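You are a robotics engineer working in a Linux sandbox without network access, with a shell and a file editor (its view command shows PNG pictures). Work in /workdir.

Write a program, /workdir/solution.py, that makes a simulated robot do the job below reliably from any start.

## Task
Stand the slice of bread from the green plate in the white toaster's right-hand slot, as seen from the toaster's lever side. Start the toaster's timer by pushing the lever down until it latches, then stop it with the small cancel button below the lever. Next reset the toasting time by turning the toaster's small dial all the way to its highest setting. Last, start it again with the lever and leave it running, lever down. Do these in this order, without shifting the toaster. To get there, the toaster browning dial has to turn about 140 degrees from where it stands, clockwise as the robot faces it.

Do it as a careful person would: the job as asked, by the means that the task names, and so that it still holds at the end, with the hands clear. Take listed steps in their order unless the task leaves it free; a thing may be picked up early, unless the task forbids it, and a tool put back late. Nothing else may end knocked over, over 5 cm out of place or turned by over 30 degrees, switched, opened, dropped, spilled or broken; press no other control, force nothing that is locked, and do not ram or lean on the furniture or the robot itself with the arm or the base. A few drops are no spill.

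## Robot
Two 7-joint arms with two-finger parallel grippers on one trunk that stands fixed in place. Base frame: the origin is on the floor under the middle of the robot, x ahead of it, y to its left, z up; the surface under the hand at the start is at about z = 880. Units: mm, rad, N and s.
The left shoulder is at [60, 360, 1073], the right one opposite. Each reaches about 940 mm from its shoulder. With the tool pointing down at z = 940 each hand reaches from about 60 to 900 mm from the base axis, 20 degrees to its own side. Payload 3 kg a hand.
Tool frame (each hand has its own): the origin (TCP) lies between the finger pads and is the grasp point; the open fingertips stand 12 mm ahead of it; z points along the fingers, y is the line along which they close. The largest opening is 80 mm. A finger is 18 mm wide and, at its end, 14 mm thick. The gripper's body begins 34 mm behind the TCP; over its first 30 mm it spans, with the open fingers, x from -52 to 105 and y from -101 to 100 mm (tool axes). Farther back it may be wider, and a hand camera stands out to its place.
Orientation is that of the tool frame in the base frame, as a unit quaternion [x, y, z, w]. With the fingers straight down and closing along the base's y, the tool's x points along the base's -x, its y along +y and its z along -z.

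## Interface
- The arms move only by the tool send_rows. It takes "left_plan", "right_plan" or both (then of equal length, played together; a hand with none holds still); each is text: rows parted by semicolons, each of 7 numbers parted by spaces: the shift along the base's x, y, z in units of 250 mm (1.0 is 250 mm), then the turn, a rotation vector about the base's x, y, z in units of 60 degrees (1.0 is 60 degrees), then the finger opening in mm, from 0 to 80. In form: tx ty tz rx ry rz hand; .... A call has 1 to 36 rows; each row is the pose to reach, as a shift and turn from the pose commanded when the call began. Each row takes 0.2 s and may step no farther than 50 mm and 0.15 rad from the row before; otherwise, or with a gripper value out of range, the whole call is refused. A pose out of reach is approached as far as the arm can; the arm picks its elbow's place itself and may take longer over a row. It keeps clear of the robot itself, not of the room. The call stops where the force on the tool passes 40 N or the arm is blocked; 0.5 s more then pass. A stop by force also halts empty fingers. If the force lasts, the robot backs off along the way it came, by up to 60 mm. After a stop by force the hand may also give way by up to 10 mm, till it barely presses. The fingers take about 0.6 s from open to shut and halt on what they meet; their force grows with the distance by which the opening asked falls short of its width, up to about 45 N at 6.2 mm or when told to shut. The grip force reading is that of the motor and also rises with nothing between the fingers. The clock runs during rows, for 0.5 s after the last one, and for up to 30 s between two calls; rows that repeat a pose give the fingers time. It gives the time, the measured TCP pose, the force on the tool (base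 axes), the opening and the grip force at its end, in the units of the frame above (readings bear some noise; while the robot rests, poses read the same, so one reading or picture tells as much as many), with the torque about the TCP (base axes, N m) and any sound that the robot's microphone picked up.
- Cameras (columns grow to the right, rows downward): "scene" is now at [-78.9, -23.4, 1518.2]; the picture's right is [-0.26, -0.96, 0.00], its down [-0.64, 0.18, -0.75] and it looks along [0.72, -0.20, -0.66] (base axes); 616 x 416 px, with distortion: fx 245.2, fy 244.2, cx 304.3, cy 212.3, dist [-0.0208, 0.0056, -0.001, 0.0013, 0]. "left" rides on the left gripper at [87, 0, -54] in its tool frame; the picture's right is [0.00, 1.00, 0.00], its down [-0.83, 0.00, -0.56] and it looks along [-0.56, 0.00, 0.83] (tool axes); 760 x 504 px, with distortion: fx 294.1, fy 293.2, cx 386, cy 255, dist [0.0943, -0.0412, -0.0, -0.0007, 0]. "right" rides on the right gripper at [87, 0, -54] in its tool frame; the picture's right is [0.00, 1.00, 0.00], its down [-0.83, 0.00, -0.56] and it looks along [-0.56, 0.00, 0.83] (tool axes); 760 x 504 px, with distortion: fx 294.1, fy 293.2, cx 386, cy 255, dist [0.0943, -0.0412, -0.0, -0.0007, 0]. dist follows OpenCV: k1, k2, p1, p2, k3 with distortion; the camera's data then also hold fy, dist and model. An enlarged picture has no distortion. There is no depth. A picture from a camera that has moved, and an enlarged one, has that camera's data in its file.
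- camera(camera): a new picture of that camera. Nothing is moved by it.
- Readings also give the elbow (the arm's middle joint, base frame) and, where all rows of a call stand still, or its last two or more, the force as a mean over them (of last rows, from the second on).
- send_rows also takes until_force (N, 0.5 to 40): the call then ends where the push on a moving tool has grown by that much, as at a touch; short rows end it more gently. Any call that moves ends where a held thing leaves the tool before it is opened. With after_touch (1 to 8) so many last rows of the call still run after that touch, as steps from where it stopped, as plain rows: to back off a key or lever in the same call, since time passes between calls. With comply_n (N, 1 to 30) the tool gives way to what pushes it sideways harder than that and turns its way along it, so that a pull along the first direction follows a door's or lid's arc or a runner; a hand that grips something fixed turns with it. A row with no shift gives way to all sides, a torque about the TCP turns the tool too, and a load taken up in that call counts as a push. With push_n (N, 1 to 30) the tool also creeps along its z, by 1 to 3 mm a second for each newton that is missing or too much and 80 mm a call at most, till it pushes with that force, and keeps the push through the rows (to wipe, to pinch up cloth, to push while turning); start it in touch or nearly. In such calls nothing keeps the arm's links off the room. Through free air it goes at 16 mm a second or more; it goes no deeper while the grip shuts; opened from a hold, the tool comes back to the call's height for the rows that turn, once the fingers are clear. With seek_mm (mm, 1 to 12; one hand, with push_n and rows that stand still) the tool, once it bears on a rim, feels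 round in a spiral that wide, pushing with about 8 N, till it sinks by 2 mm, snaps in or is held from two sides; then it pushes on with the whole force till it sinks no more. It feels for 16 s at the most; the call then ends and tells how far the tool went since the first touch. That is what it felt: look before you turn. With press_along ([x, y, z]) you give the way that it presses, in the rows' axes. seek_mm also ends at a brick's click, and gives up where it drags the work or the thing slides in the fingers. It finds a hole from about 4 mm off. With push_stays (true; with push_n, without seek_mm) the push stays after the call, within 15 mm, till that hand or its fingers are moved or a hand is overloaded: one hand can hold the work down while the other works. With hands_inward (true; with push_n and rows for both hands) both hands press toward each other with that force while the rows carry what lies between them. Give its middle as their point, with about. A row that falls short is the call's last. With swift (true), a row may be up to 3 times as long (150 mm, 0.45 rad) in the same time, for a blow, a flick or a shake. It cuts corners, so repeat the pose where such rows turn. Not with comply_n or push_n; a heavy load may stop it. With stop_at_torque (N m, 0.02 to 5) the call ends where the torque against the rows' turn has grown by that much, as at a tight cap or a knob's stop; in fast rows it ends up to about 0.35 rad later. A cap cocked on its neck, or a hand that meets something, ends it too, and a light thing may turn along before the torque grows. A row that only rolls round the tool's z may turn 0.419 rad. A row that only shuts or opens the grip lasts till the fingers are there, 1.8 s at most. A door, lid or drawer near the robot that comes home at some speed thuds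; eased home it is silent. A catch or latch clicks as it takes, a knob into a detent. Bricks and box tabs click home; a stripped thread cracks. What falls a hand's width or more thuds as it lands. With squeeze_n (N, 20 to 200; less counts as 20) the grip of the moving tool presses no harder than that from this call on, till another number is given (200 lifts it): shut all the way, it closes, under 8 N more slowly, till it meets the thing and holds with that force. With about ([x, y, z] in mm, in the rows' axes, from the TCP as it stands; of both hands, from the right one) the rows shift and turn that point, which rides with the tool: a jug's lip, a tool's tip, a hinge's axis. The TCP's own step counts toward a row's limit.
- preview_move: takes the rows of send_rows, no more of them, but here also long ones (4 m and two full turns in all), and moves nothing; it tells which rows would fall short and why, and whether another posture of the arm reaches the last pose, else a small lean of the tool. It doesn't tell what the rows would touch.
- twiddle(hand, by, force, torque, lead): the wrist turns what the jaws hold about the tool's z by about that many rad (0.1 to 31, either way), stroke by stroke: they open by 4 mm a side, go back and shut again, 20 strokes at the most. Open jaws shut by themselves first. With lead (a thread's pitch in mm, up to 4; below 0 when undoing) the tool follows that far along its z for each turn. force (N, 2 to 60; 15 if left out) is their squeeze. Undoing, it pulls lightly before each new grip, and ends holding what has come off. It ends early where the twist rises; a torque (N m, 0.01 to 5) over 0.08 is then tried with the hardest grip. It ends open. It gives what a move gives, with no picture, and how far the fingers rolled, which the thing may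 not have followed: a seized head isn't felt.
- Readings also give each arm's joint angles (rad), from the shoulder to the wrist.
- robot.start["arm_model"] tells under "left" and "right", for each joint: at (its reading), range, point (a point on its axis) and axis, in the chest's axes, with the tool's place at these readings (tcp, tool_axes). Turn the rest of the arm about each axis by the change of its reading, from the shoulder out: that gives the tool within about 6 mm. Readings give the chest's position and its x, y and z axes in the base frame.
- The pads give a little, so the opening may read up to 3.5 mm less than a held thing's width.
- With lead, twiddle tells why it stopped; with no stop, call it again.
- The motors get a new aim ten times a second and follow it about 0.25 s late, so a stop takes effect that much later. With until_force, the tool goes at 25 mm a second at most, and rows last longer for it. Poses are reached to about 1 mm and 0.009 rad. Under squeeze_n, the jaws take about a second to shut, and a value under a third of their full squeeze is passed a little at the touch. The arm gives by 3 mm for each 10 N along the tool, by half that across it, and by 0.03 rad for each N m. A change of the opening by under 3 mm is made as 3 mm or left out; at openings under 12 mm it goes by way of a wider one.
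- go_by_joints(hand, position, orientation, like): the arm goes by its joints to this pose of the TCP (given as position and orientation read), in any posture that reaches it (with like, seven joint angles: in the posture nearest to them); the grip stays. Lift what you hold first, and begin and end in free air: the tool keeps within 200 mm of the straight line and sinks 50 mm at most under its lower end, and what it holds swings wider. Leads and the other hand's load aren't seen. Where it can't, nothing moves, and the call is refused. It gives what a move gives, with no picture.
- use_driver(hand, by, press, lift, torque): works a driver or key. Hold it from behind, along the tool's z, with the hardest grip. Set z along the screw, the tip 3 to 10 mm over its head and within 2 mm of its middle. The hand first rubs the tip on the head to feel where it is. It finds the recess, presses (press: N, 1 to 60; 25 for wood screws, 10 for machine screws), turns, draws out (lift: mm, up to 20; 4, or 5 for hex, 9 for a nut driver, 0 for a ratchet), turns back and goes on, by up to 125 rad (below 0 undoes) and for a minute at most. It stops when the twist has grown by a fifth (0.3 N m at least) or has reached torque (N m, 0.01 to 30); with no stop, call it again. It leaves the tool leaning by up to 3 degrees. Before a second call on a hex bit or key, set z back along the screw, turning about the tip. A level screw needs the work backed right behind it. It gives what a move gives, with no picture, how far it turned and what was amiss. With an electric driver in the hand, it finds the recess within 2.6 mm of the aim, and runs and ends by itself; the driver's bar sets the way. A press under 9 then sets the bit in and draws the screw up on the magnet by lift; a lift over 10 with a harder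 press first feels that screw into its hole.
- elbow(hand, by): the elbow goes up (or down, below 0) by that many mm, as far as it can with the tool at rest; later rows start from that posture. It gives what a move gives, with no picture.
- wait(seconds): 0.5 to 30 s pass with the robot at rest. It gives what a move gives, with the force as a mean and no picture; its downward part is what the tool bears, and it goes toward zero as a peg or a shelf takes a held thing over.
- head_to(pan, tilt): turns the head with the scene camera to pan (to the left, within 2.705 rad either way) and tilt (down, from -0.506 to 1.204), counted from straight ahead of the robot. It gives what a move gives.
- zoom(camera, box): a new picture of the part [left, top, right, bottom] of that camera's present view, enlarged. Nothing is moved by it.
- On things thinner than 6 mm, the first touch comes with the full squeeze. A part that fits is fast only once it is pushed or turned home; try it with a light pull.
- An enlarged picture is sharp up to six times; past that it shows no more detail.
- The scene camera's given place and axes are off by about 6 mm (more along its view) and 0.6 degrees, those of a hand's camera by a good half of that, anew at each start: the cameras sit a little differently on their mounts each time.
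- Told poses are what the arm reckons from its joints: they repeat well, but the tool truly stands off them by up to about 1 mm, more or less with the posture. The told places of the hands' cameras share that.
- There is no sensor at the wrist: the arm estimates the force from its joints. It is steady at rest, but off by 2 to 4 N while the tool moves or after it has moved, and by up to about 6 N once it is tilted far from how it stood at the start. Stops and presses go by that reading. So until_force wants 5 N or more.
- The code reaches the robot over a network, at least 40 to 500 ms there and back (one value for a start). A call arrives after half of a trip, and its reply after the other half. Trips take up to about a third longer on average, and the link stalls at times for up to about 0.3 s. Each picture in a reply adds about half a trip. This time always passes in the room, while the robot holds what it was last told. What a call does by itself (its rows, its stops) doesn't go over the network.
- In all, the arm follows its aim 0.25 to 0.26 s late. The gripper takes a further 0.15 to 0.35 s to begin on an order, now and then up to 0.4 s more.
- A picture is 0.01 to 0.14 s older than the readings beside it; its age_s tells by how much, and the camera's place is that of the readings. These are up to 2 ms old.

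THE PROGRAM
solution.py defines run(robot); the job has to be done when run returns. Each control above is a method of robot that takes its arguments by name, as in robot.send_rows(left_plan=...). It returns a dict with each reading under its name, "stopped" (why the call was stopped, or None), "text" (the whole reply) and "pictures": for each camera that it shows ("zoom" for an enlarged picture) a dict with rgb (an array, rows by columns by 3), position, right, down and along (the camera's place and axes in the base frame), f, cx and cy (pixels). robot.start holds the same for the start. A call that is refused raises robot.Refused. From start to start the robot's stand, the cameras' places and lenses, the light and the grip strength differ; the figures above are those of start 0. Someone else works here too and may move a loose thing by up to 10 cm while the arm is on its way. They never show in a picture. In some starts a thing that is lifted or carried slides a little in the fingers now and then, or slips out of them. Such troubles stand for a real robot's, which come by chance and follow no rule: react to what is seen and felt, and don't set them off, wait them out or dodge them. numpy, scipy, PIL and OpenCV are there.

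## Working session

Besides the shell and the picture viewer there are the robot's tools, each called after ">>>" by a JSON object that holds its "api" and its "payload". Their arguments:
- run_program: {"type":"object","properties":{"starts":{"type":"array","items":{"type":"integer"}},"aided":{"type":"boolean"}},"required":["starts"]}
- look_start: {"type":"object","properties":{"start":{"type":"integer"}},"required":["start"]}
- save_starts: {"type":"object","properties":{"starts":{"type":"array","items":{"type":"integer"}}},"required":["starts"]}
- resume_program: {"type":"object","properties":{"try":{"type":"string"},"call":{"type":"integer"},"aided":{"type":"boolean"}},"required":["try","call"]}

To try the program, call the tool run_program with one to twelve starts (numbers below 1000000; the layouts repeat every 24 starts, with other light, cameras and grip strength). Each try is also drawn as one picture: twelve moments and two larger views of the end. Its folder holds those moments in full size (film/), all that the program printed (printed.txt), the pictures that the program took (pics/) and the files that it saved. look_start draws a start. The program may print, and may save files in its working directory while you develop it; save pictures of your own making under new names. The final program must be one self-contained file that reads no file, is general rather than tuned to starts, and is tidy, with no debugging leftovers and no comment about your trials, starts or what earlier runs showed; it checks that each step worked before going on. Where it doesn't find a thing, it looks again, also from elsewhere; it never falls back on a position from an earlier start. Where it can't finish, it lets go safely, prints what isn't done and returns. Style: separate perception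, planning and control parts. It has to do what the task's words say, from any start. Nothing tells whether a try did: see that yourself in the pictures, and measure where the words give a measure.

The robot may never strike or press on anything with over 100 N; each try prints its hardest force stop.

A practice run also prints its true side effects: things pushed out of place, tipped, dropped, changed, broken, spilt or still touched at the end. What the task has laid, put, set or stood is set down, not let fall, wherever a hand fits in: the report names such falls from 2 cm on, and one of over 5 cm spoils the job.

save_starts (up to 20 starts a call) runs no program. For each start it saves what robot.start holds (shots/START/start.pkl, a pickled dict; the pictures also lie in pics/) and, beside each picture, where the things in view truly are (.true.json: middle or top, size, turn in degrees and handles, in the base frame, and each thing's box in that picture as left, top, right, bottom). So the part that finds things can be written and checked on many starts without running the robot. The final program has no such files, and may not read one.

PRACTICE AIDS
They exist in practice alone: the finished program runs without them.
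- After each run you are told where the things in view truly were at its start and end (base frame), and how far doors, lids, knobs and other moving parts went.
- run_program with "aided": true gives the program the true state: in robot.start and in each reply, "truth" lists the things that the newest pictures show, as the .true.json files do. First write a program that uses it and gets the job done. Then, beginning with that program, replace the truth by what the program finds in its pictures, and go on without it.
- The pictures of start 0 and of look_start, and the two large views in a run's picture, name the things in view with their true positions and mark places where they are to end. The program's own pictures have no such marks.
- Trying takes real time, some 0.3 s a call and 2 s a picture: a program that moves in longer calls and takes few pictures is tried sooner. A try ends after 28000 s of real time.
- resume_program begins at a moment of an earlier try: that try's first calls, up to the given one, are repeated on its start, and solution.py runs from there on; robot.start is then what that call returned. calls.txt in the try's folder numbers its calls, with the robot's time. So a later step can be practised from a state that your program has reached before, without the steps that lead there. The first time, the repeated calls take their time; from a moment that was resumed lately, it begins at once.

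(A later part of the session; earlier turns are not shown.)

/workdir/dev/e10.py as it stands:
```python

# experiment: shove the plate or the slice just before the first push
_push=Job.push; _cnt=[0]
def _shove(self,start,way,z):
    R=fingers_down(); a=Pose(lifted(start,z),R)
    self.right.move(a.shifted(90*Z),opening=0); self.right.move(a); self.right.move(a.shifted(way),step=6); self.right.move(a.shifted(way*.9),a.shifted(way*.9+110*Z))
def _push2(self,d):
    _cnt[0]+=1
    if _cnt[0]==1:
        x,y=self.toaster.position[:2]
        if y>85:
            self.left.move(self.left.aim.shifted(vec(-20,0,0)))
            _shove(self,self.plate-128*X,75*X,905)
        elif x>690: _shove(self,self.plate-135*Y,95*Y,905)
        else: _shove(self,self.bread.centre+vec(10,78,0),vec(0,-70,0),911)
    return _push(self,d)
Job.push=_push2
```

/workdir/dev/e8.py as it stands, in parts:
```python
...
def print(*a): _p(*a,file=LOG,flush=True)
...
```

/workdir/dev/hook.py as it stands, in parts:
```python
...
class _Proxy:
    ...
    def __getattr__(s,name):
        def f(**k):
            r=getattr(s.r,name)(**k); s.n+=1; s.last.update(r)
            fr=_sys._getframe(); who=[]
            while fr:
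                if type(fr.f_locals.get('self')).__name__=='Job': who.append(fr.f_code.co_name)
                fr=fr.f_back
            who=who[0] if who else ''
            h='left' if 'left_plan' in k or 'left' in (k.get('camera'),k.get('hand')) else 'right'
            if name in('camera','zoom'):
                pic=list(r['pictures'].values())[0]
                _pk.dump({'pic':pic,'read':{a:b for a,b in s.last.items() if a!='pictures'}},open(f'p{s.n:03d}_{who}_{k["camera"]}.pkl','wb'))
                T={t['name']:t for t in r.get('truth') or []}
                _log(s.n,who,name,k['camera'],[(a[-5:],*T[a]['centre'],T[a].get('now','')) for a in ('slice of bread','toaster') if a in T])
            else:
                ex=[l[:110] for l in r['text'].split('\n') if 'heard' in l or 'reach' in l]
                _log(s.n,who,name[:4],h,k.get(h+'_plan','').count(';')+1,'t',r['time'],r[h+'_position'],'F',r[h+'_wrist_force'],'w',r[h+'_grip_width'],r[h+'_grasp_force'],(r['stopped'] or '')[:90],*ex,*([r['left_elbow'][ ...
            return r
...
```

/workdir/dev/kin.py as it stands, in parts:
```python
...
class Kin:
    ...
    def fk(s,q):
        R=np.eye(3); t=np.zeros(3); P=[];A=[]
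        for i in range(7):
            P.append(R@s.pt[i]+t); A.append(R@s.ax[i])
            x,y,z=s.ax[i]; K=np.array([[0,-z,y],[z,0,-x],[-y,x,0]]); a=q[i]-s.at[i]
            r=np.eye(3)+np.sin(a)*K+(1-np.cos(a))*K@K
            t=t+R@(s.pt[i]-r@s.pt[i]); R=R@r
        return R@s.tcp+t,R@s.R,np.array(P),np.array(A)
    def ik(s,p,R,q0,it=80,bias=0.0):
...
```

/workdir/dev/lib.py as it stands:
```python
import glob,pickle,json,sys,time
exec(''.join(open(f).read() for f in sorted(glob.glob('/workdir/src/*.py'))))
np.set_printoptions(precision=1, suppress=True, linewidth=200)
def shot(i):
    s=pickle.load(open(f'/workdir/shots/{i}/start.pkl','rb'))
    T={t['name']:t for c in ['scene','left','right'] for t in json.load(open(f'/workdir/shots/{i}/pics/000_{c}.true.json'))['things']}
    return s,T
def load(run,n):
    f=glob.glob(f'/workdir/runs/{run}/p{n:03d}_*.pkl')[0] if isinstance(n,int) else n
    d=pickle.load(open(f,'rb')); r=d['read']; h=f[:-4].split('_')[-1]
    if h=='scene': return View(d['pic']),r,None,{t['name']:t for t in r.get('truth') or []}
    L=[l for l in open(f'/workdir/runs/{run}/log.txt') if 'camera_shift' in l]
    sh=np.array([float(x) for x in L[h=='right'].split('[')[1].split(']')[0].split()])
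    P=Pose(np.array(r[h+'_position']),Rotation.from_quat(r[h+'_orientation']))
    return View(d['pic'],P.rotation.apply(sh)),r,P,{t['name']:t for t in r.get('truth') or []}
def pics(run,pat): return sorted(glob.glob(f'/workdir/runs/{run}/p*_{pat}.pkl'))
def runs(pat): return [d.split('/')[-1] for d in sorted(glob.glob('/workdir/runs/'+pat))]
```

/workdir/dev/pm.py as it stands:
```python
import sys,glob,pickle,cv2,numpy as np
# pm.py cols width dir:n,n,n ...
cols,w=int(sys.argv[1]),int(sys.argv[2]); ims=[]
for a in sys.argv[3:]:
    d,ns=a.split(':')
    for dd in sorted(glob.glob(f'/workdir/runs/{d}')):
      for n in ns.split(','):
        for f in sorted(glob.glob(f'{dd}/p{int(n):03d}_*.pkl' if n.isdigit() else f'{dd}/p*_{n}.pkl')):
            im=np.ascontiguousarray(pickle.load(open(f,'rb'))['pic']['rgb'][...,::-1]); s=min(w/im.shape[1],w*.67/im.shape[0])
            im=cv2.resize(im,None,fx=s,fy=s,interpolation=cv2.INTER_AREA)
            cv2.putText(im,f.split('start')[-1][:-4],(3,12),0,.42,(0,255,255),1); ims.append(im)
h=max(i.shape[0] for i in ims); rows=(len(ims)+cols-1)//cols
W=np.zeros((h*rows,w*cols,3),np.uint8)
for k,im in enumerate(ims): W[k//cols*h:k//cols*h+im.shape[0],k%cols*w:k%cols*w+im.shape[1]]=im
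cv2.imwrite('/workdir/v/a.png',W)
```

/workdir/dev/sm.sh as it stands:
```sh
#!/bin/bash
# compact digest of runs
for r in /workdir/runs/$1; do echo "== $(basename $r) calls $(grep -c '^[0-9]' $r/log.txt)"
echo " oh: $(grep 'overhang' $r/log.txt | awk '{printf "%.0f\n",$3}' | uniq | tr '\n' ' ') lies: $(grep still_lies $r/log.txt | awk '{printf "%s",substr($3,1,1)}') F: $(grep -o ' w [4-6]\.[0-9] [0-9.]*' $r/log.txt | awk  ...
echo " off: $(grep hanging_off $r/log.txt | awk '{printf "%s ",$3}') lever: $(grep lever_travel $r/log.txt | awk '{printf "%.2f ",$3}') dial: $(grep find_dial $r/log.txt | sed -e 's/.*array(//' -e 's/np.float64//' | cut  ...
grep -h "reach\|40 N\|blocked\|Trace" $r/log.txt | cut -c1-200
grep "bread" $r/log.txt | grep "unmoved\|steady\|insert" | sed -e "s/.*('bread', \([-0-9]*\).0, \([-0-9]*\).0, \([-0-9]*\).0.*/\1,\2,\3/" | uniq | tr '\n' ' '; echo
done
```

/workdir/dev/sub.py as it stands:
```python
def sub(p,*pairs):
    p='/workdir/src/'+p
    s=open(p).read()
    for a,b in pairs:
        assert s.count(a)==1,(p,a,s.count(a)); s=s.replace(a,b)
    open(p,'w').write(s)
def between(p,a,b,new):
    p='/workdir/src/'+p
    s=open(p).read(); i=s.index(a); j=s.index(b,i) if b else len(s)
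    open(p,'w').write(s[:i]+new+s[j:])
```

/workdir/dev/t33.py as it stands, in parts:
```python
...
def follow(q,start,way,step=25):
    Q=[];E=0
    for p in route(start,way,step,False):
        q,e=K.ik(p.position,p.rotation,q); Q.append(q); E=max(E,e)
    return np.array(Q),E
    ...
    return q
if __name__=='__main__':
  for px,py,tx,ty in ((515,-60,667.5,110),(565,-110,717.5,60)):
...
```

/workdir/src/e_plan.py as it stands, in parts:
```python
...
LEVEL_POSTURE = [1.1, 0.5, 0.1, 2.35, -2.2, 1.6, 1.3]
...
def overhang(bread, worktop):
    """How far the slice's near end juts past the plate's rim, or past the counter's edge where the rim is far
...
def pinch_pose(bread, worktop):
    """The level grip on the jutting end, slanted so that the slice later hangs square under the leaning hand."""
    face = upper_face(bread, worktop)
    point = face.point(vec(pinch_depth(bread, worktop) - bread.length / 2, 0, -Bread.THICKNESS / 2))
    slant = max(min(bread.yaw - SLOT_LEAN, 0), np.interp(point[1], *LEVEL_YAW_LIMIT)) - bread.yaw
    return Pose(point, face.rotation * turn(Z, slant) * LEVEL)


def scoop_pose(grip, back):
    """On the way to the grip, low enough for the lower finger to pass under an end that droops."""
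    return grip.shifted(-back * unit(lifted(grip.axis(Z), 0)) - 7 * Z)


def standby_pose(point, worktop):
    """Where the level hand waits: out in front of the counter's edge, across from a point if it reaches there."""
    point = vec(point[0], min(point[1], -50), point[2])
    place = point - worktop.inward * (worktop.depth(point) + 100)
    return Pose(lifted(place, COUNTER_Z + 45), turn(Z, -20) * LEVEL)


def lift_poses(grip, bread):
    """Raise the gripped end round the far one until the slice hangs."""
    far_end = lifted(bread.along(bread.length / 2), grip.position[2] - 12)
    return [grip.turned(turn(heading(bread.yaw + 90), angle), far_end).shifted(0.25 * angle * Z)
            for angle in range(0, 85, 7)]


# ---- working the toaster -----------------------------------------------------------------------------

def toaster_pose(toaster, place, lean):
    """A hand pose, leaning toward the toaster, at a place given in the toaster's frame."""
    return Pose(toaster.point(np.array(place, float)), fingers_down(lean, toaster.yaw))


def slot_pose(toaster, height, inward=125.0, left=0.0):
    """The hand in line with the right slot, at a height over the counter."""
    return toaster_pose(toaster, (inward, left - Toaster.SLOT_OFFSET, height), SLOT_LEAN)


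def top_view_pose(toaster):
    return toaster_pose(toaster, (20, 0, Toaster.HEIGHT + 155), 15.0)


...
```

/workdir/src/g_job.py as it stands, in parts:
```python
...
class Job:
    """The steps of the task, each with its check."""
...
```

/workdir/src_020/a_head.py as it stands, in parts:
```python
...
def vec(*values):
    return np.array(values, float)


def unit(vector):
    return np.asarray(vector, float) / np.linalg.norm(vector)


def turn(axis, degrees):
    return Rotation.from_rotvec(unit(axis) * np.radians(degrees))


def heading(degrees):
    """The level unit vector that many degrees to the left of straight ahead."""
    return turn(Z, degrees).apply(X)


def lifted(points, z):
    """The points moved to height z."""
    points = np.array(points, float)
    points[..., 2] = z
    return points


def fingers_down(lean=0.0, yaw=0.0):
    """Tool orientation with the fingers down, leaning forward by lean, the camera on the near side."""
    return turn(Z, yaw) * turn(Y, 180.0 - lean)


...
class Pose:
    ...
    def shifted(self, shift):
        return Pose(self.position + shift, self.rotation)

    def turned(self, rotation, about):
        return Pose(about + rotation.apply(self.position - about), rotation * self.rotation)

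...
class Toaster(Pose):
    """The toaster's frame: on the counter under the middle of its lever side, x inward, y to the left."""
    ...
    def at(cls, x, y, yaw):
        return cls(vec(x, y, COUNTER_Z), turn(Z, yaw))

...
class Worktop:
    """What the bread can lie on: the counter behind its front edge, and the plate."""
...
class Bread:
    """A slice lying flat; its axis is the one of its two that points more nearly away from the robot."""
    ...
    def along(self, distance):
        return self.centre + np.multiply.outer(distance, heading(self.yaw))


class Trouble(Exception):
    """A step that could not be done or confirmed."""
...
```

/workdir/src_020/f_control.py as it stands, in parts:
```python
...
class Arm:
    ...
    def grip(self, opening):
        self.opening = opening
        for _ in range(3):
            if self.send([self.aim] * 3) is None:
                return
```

```bash
cd /workdir/dev && cat > t35.py <<'E'
from t33 import *
def lift2(grip,bread,a0,a1,psi):
    far_end = lifted(bread.along(bread.length / 2), grip.position[2] - 12)
    return [grip.turned(turn(Z,np.interp(angle,(a0,a1),(0,psi-bread.yaw)))*turn(heading(bread.yaw + 90), angle), far_end).shifted(0.25 * angle * Z) for angle in range(0, 85, 7)]
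def chain(par,px,py,tx,ty,dy,yaw,plate_back=0,like=LEVEL_POSTURE):
    W=Worktop(vec(px-110,0,880),X,vec(px+plate_back,py+dy,905)); t=Toaster.at(tx,ty,0)
    b=Bread(vec(px,py+dy,903),yaw,108,108); sb=standby_pose(b.centre,W); up=sb.shifted(vec(30,30,125))
    b=replace(b,centre=b.along(overhang(b,W)-30))
    q,e=K.ik(up.position,up.rotation,like); qs=q
    g=pinch_pose(b,W)
    Q1,E1=follow(q,up,[sb,scoop_pose(g,45),g])
    L=lift2(g,b,*par); L.append(Pose(lifted(L[-1].position,1120),fingers_down(34)))
    Q,E=follow(Q1[-1],g,L[1:]+[slot_pose(t,313,-30,28),slot_pose(t,313),slot_pose(t,224),slot_pose(t,315,30),top_view_pose(t).shifted(-70*X)])
    return '%5.2f %5.2f %4.2f%s'%(Q[:,5].min(),Q[:,1].min(),min(map(K.margin,Q)),'!' if max(E,E1)>.01 else ' ')
if __name__=='__main__':
  for par in ((0,84,10),(0,84,50),(0,84,90),(0,56,50),(14,56,50),(0,56,70),(0,42,50)):
    print('par',par)
    for lay in ((515,-60,667.5,110),(515,-110,667.5,60),(565,-110,717.5,60)):
        print('   ',' | '.join(chain(par,*lay,*c) for c in ((0,10,0),(0,-10,0),(0,35,0),(0,10,62),(90,10,0),(-90,10,0))))
E
python t35.py
```

```text
par (0, 84, 10)
    -0.11 -0.66 0.46  | -0.01 -0.10 0.19  | -0.05 -0.13 0.53  | -0.58  0.11 0.00! | -0.58 -0.40 0.00! |  0.03 -0.06 0.60 
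    -0.04 -0.00 0.53  |  0.05 -0.01 0.28  |  0.03  0.01 0.61  | -0.06 -0.00 0.49  | -0.58 -0.00 0.00! |  0.13  0.01 0.66 
    -0.06  0.13 0.47  |  0.02  0.11 0.17  |  0.07  0.14 0.65  | -0.10  0.12 0.40  | -0.58  0.09 0.00! |  0.14  0.15 0.59 
par (0, 84, 50)
     0.13 -0.09 0.56  |  0.34 -0.10 0.27  |  0.13 -0.08 0.71  |  0.39 -0.09 0.53  |  0.06 -0.24 0.33  |  0.27 -0.06 0.68 
     0.20 -0.00 0.64  |  0.38 -0.01 0.35  |  0.22  0.01 0.74  |  0.48 -0.00 0.56  |  0.09 -0.13 0.45  |  0.37  0.02 0.69 
     0.22  0.12 0.55  |  0.41  0.11 0.25  |  0.25  0.14 0.72  |  0.46  0.12 0.47  |  0.11 -0.03 0.41  |  0.40  0.15 0.67 
par (0, 84, 90)
     0.58 -0.09 0.58  |  0.60 -0.10 0.31  |  0.59 -0.08 0.55  |  0.62 -0.10 0.57  |  0.47 -0.23 0.34  |  0.63 -0.06 0.53 
     0.66 -0.00 0.56  |  0.67 -0.01 0.39  |  0.69  0.01 0.51  |  0.71 -0.00 0.59  |  0.52 -0.13 0.47  |  0.72  0.01 0.51 
     0.65  0.12 0.60  |  0.67  0.11 0.29  |  0.69  0.14 0.58  |  0.75  0.12 0.51  |  0.50 -0.02 0.47  |  0.76  0.15 0.59 
par (0, 56, 50)
     0.11 -0.09 0.57  |  0.34 -0.10 0.30  |  0.14 -0.08 0.71  |  0.38 -0.09 0.55  |  0.07 -0.23 0.34  |  0.24 -0.06 0.71 
     0.17 -0.00 0.66  |  0.38 -0.01 0.38  |  0.22  0.01 0.73  |  0.47 -0.00 0.58  |  0.08 -0.13 0.46  |  0.35  0.01 0.69 
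     0.21  0.12 0.58  |  0.42  0.11 0.28  |  0.26  0.14 0.72  |  0.46  0.12 0.49  |  0.12 -0.03 0.45  |  0.38  0.15 0.69 
par (14, 56, 50)
     0.14 -0.09 0.50  |  0.35 -0.10 0.14  |  0.13 -0.08 0.71  |  0.39 -0.09 0.46  |  0.06 -0.23 0.30  |  0.27 -0.06 0.61 
     0.20 -0.00 0.56  |  0.40 -0.01 0.22  |  0.21  0.01 0.74  |  0.48 -0.00 0.49  |  0.09 -0.13 0.43  |  0.37  0.01 0.66 
     0.23  0.12 0.47  |  0.43  0.11 0.12  |  0.25  0.14 0.71  |  0.47  0.12 0.40  |  0.11 -0.03 0.32  |  0.40  0.15 0.60 
par (0, 56, 70)
     0.29 -0.09 0.58  |  0.43 -0.10 0.32  |  0.33 -0.08 0.79  |  0.62 -0.09 0.58  |  0.22 -0.23 0.34  |  0.48 -0.06 0.72 
     0.38 -0.00 0.68  |  0.49 -0.01 0.40  |  0.42  0.01 0.74  |  0.71 -0.00 0.60  |  0.27 -0.13 0.47  |  0.59  0.01 0.67 
     0.38  0.12 0.60  |  0.51  0.11 0.30  |  0.43  0.14 0.72  |  0.75  0.12 0.51  |  0.26 -0.02 0.48  |  0.60  0.15 0.70 
par (0, 42, 50)
     0.14 -0.09 0.58  |  0.35 -0.10 0.32  |  0.13 -0.08 0.71  |  0.40 -0.09 0.57  |  0.06 -0.23 0.34  |  0.28 -0.06 0.72 
     0.21 -0.00 0.68  |  0.40 -0.01 0.40  |  0.22  0.01 0.74  |  0.49 -0.00 0.59  |  0.09 -0.13 0.47  |  0.39  0.01 0.68 
     0.24  0.12 0.60  |  0.43  0.11 0.30  |  0.25  0.14 0.71  |  0.48  0.12 0.51  |  0.11 -0.03 0.47  |  0.42  0.15 0.70 
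```

```bash
cd /workdir/dev && python - <<'E'
from sub import *
between('e_plan.py','def lift_poses','# ---- working the toaster','''def lift_poses(grip, bread):
    """Raise the gripped end round the far one until the slice hangs, turning it in line with the slots.

    Doing both at once keeps the hand from passing through the forearm's line, where the wrist would flip."""
    far_end = lifted(bread.along(bread.length / 2), grip.position[2] - 12)
    poses = []
    for share in np.linspace(0, 1, 13):
        rotation = turn(Z, share * (90 - bread.yaw)) * turn(heading(bread.yaw + 90), share * 84)
        poses.append(grip.turned(rotation, far_end).shifted(share * 21 * Z))
    return poses


''')
s=open('/workdir/dev/hook.py').read()
s=s.replace("'stand_clear','start_toaster')","'stand_clear','start_toaster','pick_up','insert')")
open('/workdir/dev/hook.py','w').write(s)
E
cat > e11.py <<'E'
def _stop(self): print('end of experiment'); raise Trouble('x')
Job.start_toaster=_stop
E
cat e10.py e11.py | sed -e 's/elif x>690: _shove.*/elif x>690: pass/' -e 's/else: _shove(self,self.bread.*/else: pass/' > e12.py; cd ..; dev/exp.sh dev/e12.py
```

```text
(no output)
```

>>> {"api": "run_program", "payload": {"starts": [7,8,0], "aided": true}}

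```text
start 7: the program ran to its end; ended at 122 s after 60 calls; force stops 0; side effects: toast plate was pushed out of place; picture: runs/024_start7/film.png
truly, at the start (base frame, mm): slice of bread middle [516.0, -59.0, 898.0]; toaster lever middle [771.0, 110.0, 1006.0], slid to -0.0 (shut 0.0, open 76.0); toaster cancel button middle [665.0, 140.0, 918.0], slid to -0.0 (shut 0.0, open 2.0); toaster browning dial middle [661.0, 80.0, 918.0], turned to 100.0 degrees (shut 0.0, open 250.0); little oven temperature dial middle [632.0, 319.0, 1072.0], turned to -0.0 degrees (shut 0.0, open 270.0); milk feeding bottle middle [630.0, -250.0, 939.0], turned -90.0 degrees; yoghurt maker cover middle [840.0, -160.0, 994.0], turned -90.0 degrees; yoghurt milk glass middle [675.0, -169.0, 911.0], turned 90.0 degrees; bay drawer middle [941.0, -114.0, 1332.0], slid to -0.0 (shut 0.0, open 105.0); little oven timer dial middle [632.0, 319.0, 974.0], turned to 0.0 degrees (shut 0.0, open 270.0); clove drawer middle [941.0, -14.0, 1332.0], slid to -0.0 (shut 0.0, open 105.0); painted plate middle [515.0, -60.0, 892.0], turned 90.0 degrees; yoghurt maker button middle [741.0, -160.0, 896.0], slid to -0.0 (shut 0.0, open 3.0); fennel drawer middle [941.0, -314.0, 1332.0], slid to -0.0 (shut 0.0, open 105.0); lamb cube middle [520.0, -338.0, 902.0], turned 110.0 degrees; saffron drawer middle [941.0, 86.0, 1332.0], slid to -0.0 (shut 0.0, open 105.0)
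truly, at the end (base frame, mm): slice of bread middle [792.0, 89.0, 1054.0]; toaster lever middle [771.0, 110.0, 1006.0], slid to -0.0 (shut 0.0, open 76.0); toaster cancel button middle [665.0, 140.0, 918.0], slid to -0.0 (shut 0.0, open 2.0); toaster browning dial middle [661.0, 80.0, 918.0], turned to 100.0 degrees (shut 0.0, open 250.0); saffron drawer middle [941.0, 86.0, 1332.0], slid to -0.0 (shut 0.0, open 105.0); little oven temperature dial middle [632.0, 319.0, 1072.0], turned to -0.0 degrees (shut 0.0, open 270.0); clove drawer middle [941.0, -14.0, 1332.0], slid to -0.0 (shut 0.0, open 105.0); toaster middle [802.0, 110.0, 975.0], turned -90.0 degrees; lamb cube middle [520.0, -382.0, 902.0], turned 90.0 degrees; lamb cube middle [520.0, -338.0, 902.0], turned 110.0 degrees; lamb cube middle [480.0, -360.0, 902.0], turned 130.0 degrees; milk feeding bottle middle [630.0, -250.0, 939.0], turned -90.0 degrees; painted plate middle [505.0, -360.0, 892.0], turned 90.0 degrees; bay drawer middle [941.0, -114.0, 1332.0], slid to -0.0 (shut 0.0, open 105.0); little oven timer dial middle [632.0, 319.0, 974.0], turned to 0.0 degrees (shut 0.0, open 270.0); yoghurt maker cover middle [840.0, -160.0, 994.0], turned -90.0 degrees
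truly, parts that move: toaster lever slides from 0 (shut) to 76 (open) mm: -0 at the start, -0 to 0.5 on the way, -0 at the end; toaster cancel button slides from 0 (shut) to 2 (open) mm: -0 at the start, -0 to -0 on the way, -0 at the end; toaster browning dial turns from 0 (shut) to 250 (open) degrees: 100 at the start, 100 to 100 on the way, 100 at the end; little oven temperature dial turns from 0 (shut) to 270 (open) degrees: -0 at the start, -0 to -0 on the way, -0 at the end; bay drawer slides from 0 (shut) to 105 (open) mm: -0 at the start, -0 to -0 on the way, -0 at the end; little oven timer dial turns from 0 (shut) to 270 (open) degrees: 0 at the start, 0 to 0 on the way, 0 at the end; clove drawer slides from 0 (shut) to 105 (open) mm: -0 at the start, -0 to -0 on the way, -0 at the end; yoghurt maker button slides from 0 (shut) to 3 (open) mm: -0 at the start, -0 to -0 on the way, -0 at the end
end of experiment
Stopped: x. Not done: start the toaster; stop it with the cancel button; turn the dial to its highest setting; start it again; take the hand away.

start 8: the program ran to its end; ended at 75 s after 44 calls; force stops 0; side effects: none; picture: runs/024_start8/film.png
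truly, at the start (base frame, mm): slice of bread middle [516.0, -109.0, 898.0]; toaster lever middle [771.0, 60.0, 1006.0], slid to -0.0 (shut 0.0, open 76.0); toaster cancel button middle [665.0, 90.0, 918.0], slid to -0.0 (shut 0.0, open 2.0); toaster browning dial middle [662.0, 30.0, 918.0], turned to 100.0 degrees (shut 0.0, open 250.0); little oven temperature dial middle [633.0, 269.0, 1072.0], turned to -0.0 degrees (shut 0.0, open 270.0); little oven timer dial middle [633.0, 269.0, 974.0], turned to 0.0 degrees (shut 0.0, open 270.0); little oven door middle [647.0, 489.0, 1023.0], turned to -0.0 degrees (shut 0.0, open 88.0); milk feeding bottle middle [630.0, -300.0, 939.0], turned -90.0 degrees; bay drawer middle [941.0, -164.0, 1332.0], slid to -0.0 (shut 0.0, open 105.0); yoghurt milk glass middle [675.0, -219.0, 911.0], turned 90.0 degrees; lamb cube middle [520.0, -388.0, 902.0], turned 110.0 degrees; painted plate middle [515.0, -110.0, 892.0], turned 90.0 degrees
truly, at the end (base frame, mm): slice of bread middle [793.0, 33.0, 1055.0]; toaster lever middle [771.0, 60.0, 1006.0], slid to -0.0 (shut 0.0, open 76.0); toaster cancel button middle [665.0, 90.0, 918.0], slid to -0.0 (shut 0.0, open 2.0); toaster browning dial middle [662.0, 30.0, 918.0], turned to 100.0 degrees (shut 0.0, open 250.0); saffron drawer middle [941.0, 36.0, 1332.0], slid to -0.0 (shut 0.0, open 105.0); little oven temperature dial middle [633.0, 269.0, 1072.0], turned to -0.0 degrees (shut 0.0, open 270.0); clove drawer middle [941.0, -64.0, 1332.0], slid to -0.0 (shut 0.0, open 105.0); toaster middle [802.0, 60.0, 975.0], turned -90.0 degrees; milk feeding bottle middle [630.0, -300.0, 939.0], turned -90.0 degrees; lamb cube middle [520.0, -388.0, 902.0], turned 110.0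 degrees; lamb cube middle [520.0, -432.0, 902.0], turned 90.0 degrees; lamb cube middle [480.0, -410.0, 902.0], turned 130.0 degrees; painted plate middle [505.0, -410.0, 892.0], turned 90.0 degrees; bay drawer middle [941.0, -164.0, 1332.0], slid to -0.0 (shut 0.0, open 105.0); little oven timer dial middle [633.0, 269.0, 974.0], turned to 0.0 degrees (shut 0.0, open 270.0); yoghurt milk glass middle [675.0, -219.0, 911.0], turned 90.0 degrees
truly, parts that move: toaster lever slides from 0 (shut) to 76 (open) mm: -0 at the start, -0 to -0 on the way, -0 at the end; toaster cancel button slides from 0 (shut) to 2 (open) mm: -0 at the start, -0 to -0 on the way, -0 at the end; toaster browning dial turns from 0 (shut) to 250 (open) degrees: 100 at the start, 100 to 100 on the way, 100 at the end; little oven temperature dial turns from 0 (shut) to 270 (open) degrees: -0 at the start, -0 to -0 on the way, -0 at the end; little oven timer dial turns from 0 (shut) to 270 (open) degrees: 0 at the start, 0 to 0 on the way, 0 at the end; little oven door turns from 0 (shut) to 88 (open) degrees: -0 at the start, -0 to -0 on the way, -0 at the end; bay drawer slides from 0 (shut) to 105 (open) mm: -0 at the start, -0 to -0 on the way, -0 at the end; yoghurt maker button slides from 0 (shut) to 3 (open) mm: -0 at the start, -0 to -0 on the way, -0 at the end
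end of experiment
Stopped: x. Not done: start the toaster; stop it with the cancel button; turn the dial to its highest setting; start it again; take the hand away.

start 0: the program ran to its end; ended at 80 s after 45 calls; force stops 0; side effects: none; picture: runs/024_start0/film.png
truly, at the start (base frame, mm): slice of bread middle [566.0, -109.0, 898.0]; toaster lever middle [821.0, 60.0, 1006.0], slid to -0.0 (shut 0.0, open 76.0); toaster cancel button middle [715.0, 90.0, 918.0], slid to -0.0 (shut 0.0, open 2.0); toaster browning dial middle [712.0, 30.0, 918.0], turned to 100.0 degrees (shut 0.0, open 250.0); little oven temperature dial middle [683.0, 269.0, 1072.0], turned to -0.0 degrees (shut 0.0, open 270.0); little oven timer dial middle [683.0, 269.0, 974.0], turned to 0.0 degrees (shut 0.0, open 270.0); milk feeding bottle middle [680.0, -300.0, 939.0], turned -90.0 degrees; painted plate middle [565.0, -110.0, 892.0], turned 90.0 degrees; yoghurt milk glass middle [725.0, -219.0, 911.0], turned 90.0 degrees; lamb cube middle [570.0, -388.0, 902.0], turned 110.0 degrees; little oven door middle [697.0, 489.0, 1023.0], turned to -0.0 degrees (shut 0.0, open 88.0); yoghurt maker cover middle [890.0, -210.0, 994.0], turned -90.0 degrees; lamb cube middle [530.0, -410.0, 902.0], turned 130.0 degrees; yoghurt maker button middle [791.0, -210.0, 896.0], slid to -0.0 (shut 0.0, open 3.0); painted plate middle [555.0, -410.0, 892.0], turned 90.0 degrees; lamb cube middle [570.0, -432.0, 902.0], turned 90.0 degrees
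truly, at the end (base frame, mm): slice of bread middle [841.0, 31.0, 1055.0]; toaster lever middle [821.0, 60.0, 1006.0], slid to -0.0 (shut 0.0, open 76.0); toaster cancel button middle [715.0, 90.0, 918.0], slid to -0.0 (shut 0.0, open 2.0); toaster browning dial middle [712.0, 30.0, 918.0], turned to 100.0 degrees (shut 0.0, open 250.0); saffron drawer middle [991.0, 36.0, 1332.0], slid to -0.0 (shut 0.0, open 105.0); little oven temperature dial middle [683.0, 269.0, 1072.0], turned to -0.0 degrees (shut 0.0, open 270.0); clove drawer middle [991.0, -64.0, 1332.0], slid to -0.0 (shut 0.0, open 105.0); toaster middle [852.0, 60.0, 975.0], turned -90.0 degrees; lamb cube middle [530.0, -410.0, 902.0], turned 130.0 degrees; lamb cube middle [570.0, -388.0, 902.0], turned 110.0 degrees; lamb cube middle [570.0, -432.0, 902.0], turned 90.0 degrees; mace drawer middle [991.0, 36.0, 1432.0], slid to 0.0 (shut 0.0, open 105.0); milk feeding bottle middle [680.0, -300.0, 939.0], turned -90.0 degrees; painted plate middle [555.0, -410.0, 892.0], turned 90.0 degrees; rosebud drawer middle [991.0, -64.0, 1432.0], slid to 0.0 (shut 0.0, open 105.0); bay drawer middle [991.0, -164.0, 1332.0], slid to -0.0 (shut 0.0, open 105.0)
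truly, parts that move: toaster lever slides from 0 (shut) to 76 (open) mm: -0 at the start, -0 to -0 on the way, -0 at the end; toaster cancel button slides from 0 (shut) to 2 (open) mm: -0 at the start, -0 to -0 on the way, -0 at the end; toaster browning dial turns from 0 (shut) to 250 (open) degrees: 100 at the start, 100 to 100 on the way, 100 at the end; little oven temperature dial turns from 0 (shut) to 270 (open) degrees: -0 at the start, -0 to -0 on the way, -0 at the end; little oven timer dial turns from 0 (shut) to 270 (open) degrees: 0 at the start, 0 to 0 on the way, 0 at the end; little oven door turns from 0 (shut) to 88 (open) degrees: -0 at the start, -0 to -0 on the way, -0 at the end; yoghurt maker button slides from 0 (shut) to 3 (open) mm: -0 at the start, -0 to -0 on the way, -0 at the end; mincer crank turns from 0 (shut) to 360 (open) degrees: -0 at the start, -0 to -0 on the way, -0 at the end
end of experiment
Stopped: x. Not done: start the toaster; stop it with the cancel button; turn the dial to its highest setting; start it again; take the hand away.
```

```bash
cd /workdir && dev/sm.sh '024*'; for s in 7 8 0; do grep -h "pick_up send left\|insert send" runs/024_start$s/log.txt | sed -e 's/stopped in row.*is now the *//' -e 's/ send left//' | tail -10 | cut -c1-190; done; python dev/pm.py 3 500 024_start7:$(ls runs/024_start7/*steady*.pkl | head -1 | sed 's/.*\/p0*\([0-9]*\)_.*/\1/') 024_start8:$(ls runs/024_start8/*steady*.pkl | head -1 | sed 's/.*\/p0*\([0-9]*\)_.*/\1/') 024_start0:$(ls runs/024_start0/*steady*.pkl | head -1 | sed 's/.*\/p0*\([0-9]*\)_.*/\1/')
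```

```text
== 024_start0 calls 45
 oh: -53 28  lies: TTT F: 4.7 3.7 3.2 2.8 2.8 2.5 2.4 2.7  pads: 
 off: -3.0 -1.0 -2.5 -2.0  lever:  dial:  heard:  slots: [715.5  58.4] 0.6;[716.5  58.5] 0.6;
566,-109,898 484,-125,906 841,32,1139 841,33,1141 841,32,1140 841,33,1055 841,31,1055 
== 024_start7 calls 60
 oh: -55 -117 -21 32  lies: FTTTT F: 4.1 3.0 1.8 2.0 2.2 1.7 2.1 2.6  pads: 
 off: -2.5 -2.0 -4.0  lever:  dial:  heard:  slots: [666.4 111.8] 0.1;[667.4 112.2] -0.6;
577,-59,898 480,-77,903 425,-84,892 791,82,1139 792,82,1054 792,89,1054 
== 024_start8 calls 44
 oh: -53 27  lies: TTT F: 3.7 2.7 2.2 2.2 2.4 2.4 2.6 2.5  pads: 
 off: -1.5 -2.5 -3.5  lever:  dial:  heard:  slots: [667.1  59.8] 0.2;[668.5  60.1] -0.0;
516,-109,898 435,-122,906 793,34,1143 792,33,1143 792,32,1056 793,33,1055 
44 pick_up 3 t 90.0 [385.3, -91.3, 884.2] F [-1.5, 2.9, -0.4] w 4.7 3.0  [ 154.  143. 1299.] [1.143, 0.553, 0.054, 2.459, -2.442, 1.689, 1.33]
45 pick_up 24 t 95.7 [474.2, -76.2, 983.4] F [0.6, 2.2, -1.2] w 4.3 1.8  [ 164.  240. 1358.] [0.738, 0.257, 0.237, 2.037, -0.918, 0.984, 1.442]
46 pick_up 9 t 98.3 [474.1, -76.5, 1120.3] F [0.5, 1.8, -2.0] w 4.3 2.0  [ 104.  301. 1391.] [0.663, -0.03, 0.236, 2.101, -0.656, 0.792, 1.302]
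47 insert 16 t 102.4 [636.6, 112.1, 1185.3] F [1.3, 1.3, 0.2] w 4.3 2.2  [ 116.  334. 1394.] [0.459, -0.065, -0.017, 2.039, -0.4, 0.66, 0.696]
49 insert 12 t 106.9 [791.4, 83.8, 1184.3] F [-0.4, 3.2, -0.4] w 4.3 1.7  [ 250.  279. 1326.] [0.408, 0.429, -0.019, 1.382, -0.291, 0.796, 0.543]
52 insert 7 t 110.2 [791.7, 86.4, 1146.8] F [-1.6, 1.9, -2.0] w 4.3 2.1  [ 253.  279. 1324.] [0.408, 0.438, -0.028, 1.464, -0.311, 0.705, 0.569]
53 insert 8 t 112.6 [791.8, 84.8, 1095.9] F [0.8, 0.8, -0.4] w 4.3 2.6  [ 260.  275. 1317.] [0.417, 0.475, -0.044, 1.538, -0.34, 0.599, 0.614]
55 insert 3 t 115.2 [791.8, 84.8, 1096.0] F [0.7, 0.9, -0.7] w 59.8 0.1  [ 260.  275. 1317.] [0.417, 0.475, -0.044, 1.538, -0.34, 0.6, 0.614]
56 insert 3 t 116.7 [791.4, 84.3, 1155.4] F [1.7, 0.9, -2.4] w 59.8 0.1  [ 252.  279. 1324.] [0.41, 0.438, -0.026, 1.445, -0.305, 0.726, 0.564]
57 insert 4 t 118.3 [696.1, 83.8, 1194.4] F [1.7, 1.8, -1.1] w 79.6 0.0  [ 171.  306. 1375.] [0.464, 0.131, -0.019, 1.775, -0.37, 0.721, 0.661]
28 pick_up 24 t 50.1 [395.3, -148.6, 935.2] F [0.0, 1.5, -0.3] w 5.0 2.7 [ 144.  200. 1345.] [1.009, 0.333, 0.176, 2.258, -2.033, 1.049, 1.22]
29 pick_up 21 t 54.9 [488.2, -113.4, 1024.8] F [1.0, -1.0, 1.0] w 4.9 2.2  [ 155.  257. 1368.] [0.707, 0.19, 0.195, 2.059, -0.838, 0.656, 1.522]
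30 pick_up 6 t 56.6 [487.5, -112.2, 1120.6] F [-2.0, 0.1, -1.1] w 4.9 2.2  [ 128.  278. 1382.] [0.7, 0.079, 0.229, 1.97, -0.677, 0.829, 1.328]
31 insert 15 t 60.2 [637.1, 60.4, 1196.2] F [-0.1, -1.3, -1.5] w 4.9 2.4  [ 133.  318. 1389.] [0.48, 0.005, 0.045, 1.922, -0.433, 0.73, 0.78]
33 insert 12 t 64.1 [792.2, 32.8, 1196.3] F [-1.5, -1.8, -0.1] w 4.9 2.4  [ 266.  260. 1306.] [0.436, 0.522, 0.038, 1.206, -0.349, 0.895, 0.611]
36 insert 6 t 66.2 [792.0, 34.5, 1158.7] F [0.3, -1.1, 0.8] w 4.9 2.6  [ 266.  262. 1307.] [0.435, 0.517, 0.028, 1.307, -0.367, 0.801, 0.644]
37 insert 8 t 68.4 [792.3, 32.4, 1107.2] F [-0.5, -0.8, 2.0] w 4.9 2.5  [ 271.  259. 1301.] [0.443, 0.543, 0.01, 1.396, -0.398, 0.693, 0.693]
39 insert 3 t 70.3 [792.2, 32.0, 1107.3] F [0.6, -0.4, 1.7] w 59.8 0.1  [ 271.  258. 1301.] [0.449, 0.543, 0.007, 1.393, -0.405, 0.696, 0.696]
40 insert 2 t 71.3 [791.9, 32.3, 1155.6] F [0.2, -2.3, -0.5] w 59.8 0.1  [ 266.  260. 1306.] [0.443, 0.522, 0.021, 1.306, -0.374, 0.801, 0.649]
41 insert 4 t 72.7 [697.0, 32.2, 1195.8] F [1.0, -0.4, 0.4] w 79.7 0.0  [ 188.  288. 1365.] [0.496, 0.213, 0.03, 1.656, -0.424, 0.784, 0.749]
28 pick_up 3 t 52.5 [434.3, -135.0, 912.3] F [-1.0, -0.3, -3.8] w 4.7 3.7  [ 162.  184. 1329.] [1.014, 0.415, 0.079, 2.285, -2.382, 1.15, 1.323]
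29 pick_up 24 t 57.9 [535.7, -114.2, 1025.4] F [-1.8, -2.0, -1.6] w 4.7 3.2  [ 180.  248. 1355.] [0.66, 0.274, 0.187, 1.953, -0.824, 0.646, 1.45]
30 pick_up 6 t 59.7 [535.4, -113.8, 1119.8] F [-1.5, -0.4, -2.5] w 4.7 2.8  [ 155.  264. 1370.] [0.653, 0.175, 0.225, 1.854, -0.682, 0.829, 1.276]
31 insert 15 t 63.4 [685.1, 57.8, 1195.1] F [-1.2, -1.7, -2.9] w 4.7 2.8  [ 172.  304. 1374.] [0.4, 0.141, 0.101, 1.756, -0.428, 0.754, 0.745]
33 insert 12 t 67.4 [840.5, 32.0, 1194.6] F [-2.5, 0.7, -1.6] w 4.7 2.5  [ 318.  243. 1236.] [0.401, 0.794, 0.087, 0.763, -0.356, 1.065, 0.546]
37 insert 6 t 69.9 [841.1, 33.8, 1157.7] F [-1.1, -0.5, -0.6] w 4.7 2.4  [ 311.  249. 1250.] [0.391, 0.744, 0.08, 0.941, -0.372, 0.939, 0.586]
38 insert 8 t 72.1 [840.8, 31.8, 1106.3] F [-0.5, 0.2, 1.1] w 4.7 2.7  [ 311.  250. 1251.] [0.393, 0.74, 0.065, 1.077, -0.393, 0.813, 0.635]
40 insert 3 t 74.2 [840.8, 31.9, 1106.3] F [-0.5, 0.2, 0.9] w 60.1 0.0  [ 311.  250. 1251.] [0.393, 0.74, 0.065, 1.077, -0.393, 0.813, 0.635]
41 insert 2 t 75.2 [840.9, 32.0, 1154.3] F [-1.0, -0.4, -3.1] w 60.1 0.0  [ 311.  248. 1249.] [0.396, 0.747, 0.075, 0.944, -0.367, 0.935, 0.588]
42 insert 4 t 76.6 [745.7, 31.1, 1195.3] F [-0.2, -1.3, -2.2] w 80.0 0.1  [ 229.  275. 1339.] [0.431, 0.363, 0.075, 1.447, -0.408, 0.838, 0.703]
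```

View /workdir/v/a.png

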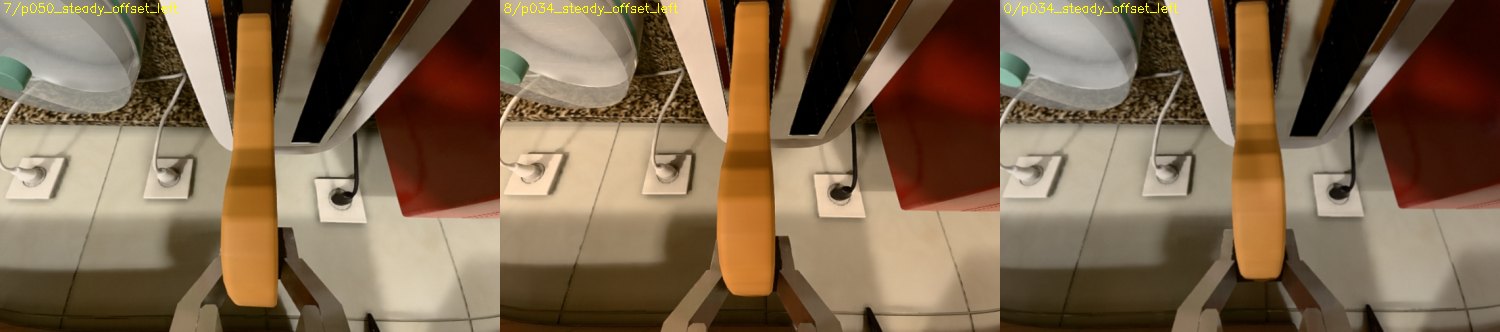

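```bash
cd /workdir/dev && cat > t36.py <<'E'
from t33 import *
cases=(((667.5,110),[0.464, 0.131, -0.019, 1.775, -0.37, 0.721, 0.661]),((667.5,110),[-1.59,-0.32,1.93,1.79,0.09,0.68,0.38]),((667.5,60),[0.496, 0.213, 0.03, 1.656, -0.424, 0.784, 0.749]),((717.5,60),[0.431, 0.363, 0.075, 1.447, -0.408, 0.838, 0.703]))
def elbow_angle(q):
    P=K.fk(q)[2]; ax=unit(P[5]-P[1]); v=P[3]-P[1]; v=v-ax*(v@ax); up=unit(Z-ax*ax[2]); left=np.cross(up,ax)
    return np.degrees(np.arctan2(v@left,v@up))
for like in ([-0.7,0.4,1.4,1.7,-0.6,1.3,0.8],[-0.5,0.3,1.15,1.7,-0.45,1.25,0.7],[-0.3,0.25,0.9,1.7,-0.35,1.25,0.65]):
  print('like',like)
  for (x,y),q0 in cases:
    t=Toaster.at(x,y,0); p=top_view_pose(t).shifted(-70*X)
    q0=follow(np.array(q0),slot_pose(t,315,30),[p])[0][-1]
    q,e=K.ik(p.position,p.rotation,like); P=K.fk(q)[2]
    path=np.array([K.fk(np.array(q0)+(q-q0)*u)[0] for u in np.linspace(0,1,7)])-p.position
    print('  ',x,y,q0[:3],'%.0f'%elbow_angle(q0),'->',q[:3],'%.0f'%elbow_angle(q),P[3].round(),'dev',path.min(0).round(),path.max(0).round())
E
python t36.py
```

```text
like [-0.7, 0.4, 1.4, 1.7, -0.6, 1.3, 0.8]
   667.5 110 [0.45 0.01 0.  ] -0 -> [-0.99  0.31  1.63] 22 [ 179.  392. 1376.] dev [ -0. -16. -62.] [ 4.  0. -0.]
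   667.5 110 [-1.37 -0.03  1.8 ] -2 -> [-0.99  0.31  1.63] 22 [ 179.  392. 1376.] dev [-5.  0. -0.] [-0.  2. 14.]
   667.5 60 [0.46 0.09 0.07] 0 -> [-0.69  0.37  1.45] 26 [ 208.  376. 1364.] dev [ -0. -16. -54.] [ 1.  0. -0.]
   717.5 60 [0.37 0.24 0.14] 2 -> [-0.44  0.51  1.25] 33 [ 253.  364. 1336.] dev [ -2. -16. -45.] [-0.  0. -0.]
like [-0.5, 0.3, 1.15, 1.7, -0.45, 1.25, 0.7]
   667.5 110 [0.45 0.01 0.  ] -0 -> [-0.81  0.03  1.27] 2 [ 139.  329. 1388.] dev [-0. -1. -3.] [ 1.  0. -0.]
   667.5 110 [-1.37 -0.03  1.8 ] -2 -> [-0.81  0.03  1.27] 2 [ 139.  329. 1388.] dev [-1.  0. -0.] [-0.  1.  5.]
   667.5 60 [0.46 0.09 0.07] 0 -> [-0.56  0.21  1.2 ] 14 [ 181.  345. 1376.] dev [ -0.  -6. -22.] [ 2.  0. -0.]
   717.5 60 [0.37 0.24 0.14] 2 -> [-0.36  0.42  1.09] 25 [ 238.  349. 1346.] dev [ -0.  -9. -28.] [-0.  0. -0.]
like [-0.3, 0.25, 0.9, 1.7, -0.35, 1.25, 0.65]
   667.5 110 [0.45 0.01 0.  ] -0 -> [-0.48  0.01  0.93] 1 [ 137.  325. 1388.] dev [-0. -0. -1.] [ 0.  0. -0.]
   667.5 110 [-1.37 -0.03  1.8 ] -2 -> [-0.48  0.01  0.93] 1 [ 137.  325. 1388.] dev [-1.  0. -0.] [-0.  1.  6.]
   667.5 60 [0.46 0.09 0.07] 0 -> [-0.34  0.14  0.94] 8 [ 169.  328. 1379.] dev [-0. -2. -8.] [ 1.  0. -0.]
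   717.5 60 [0.37 0.24 0.14] 2 -> [-0.23  0.34  0.88] 18 [ 225.  332. 1353.] dev [ -0.  -4. -14.] [ 0.  0. -0.]
```

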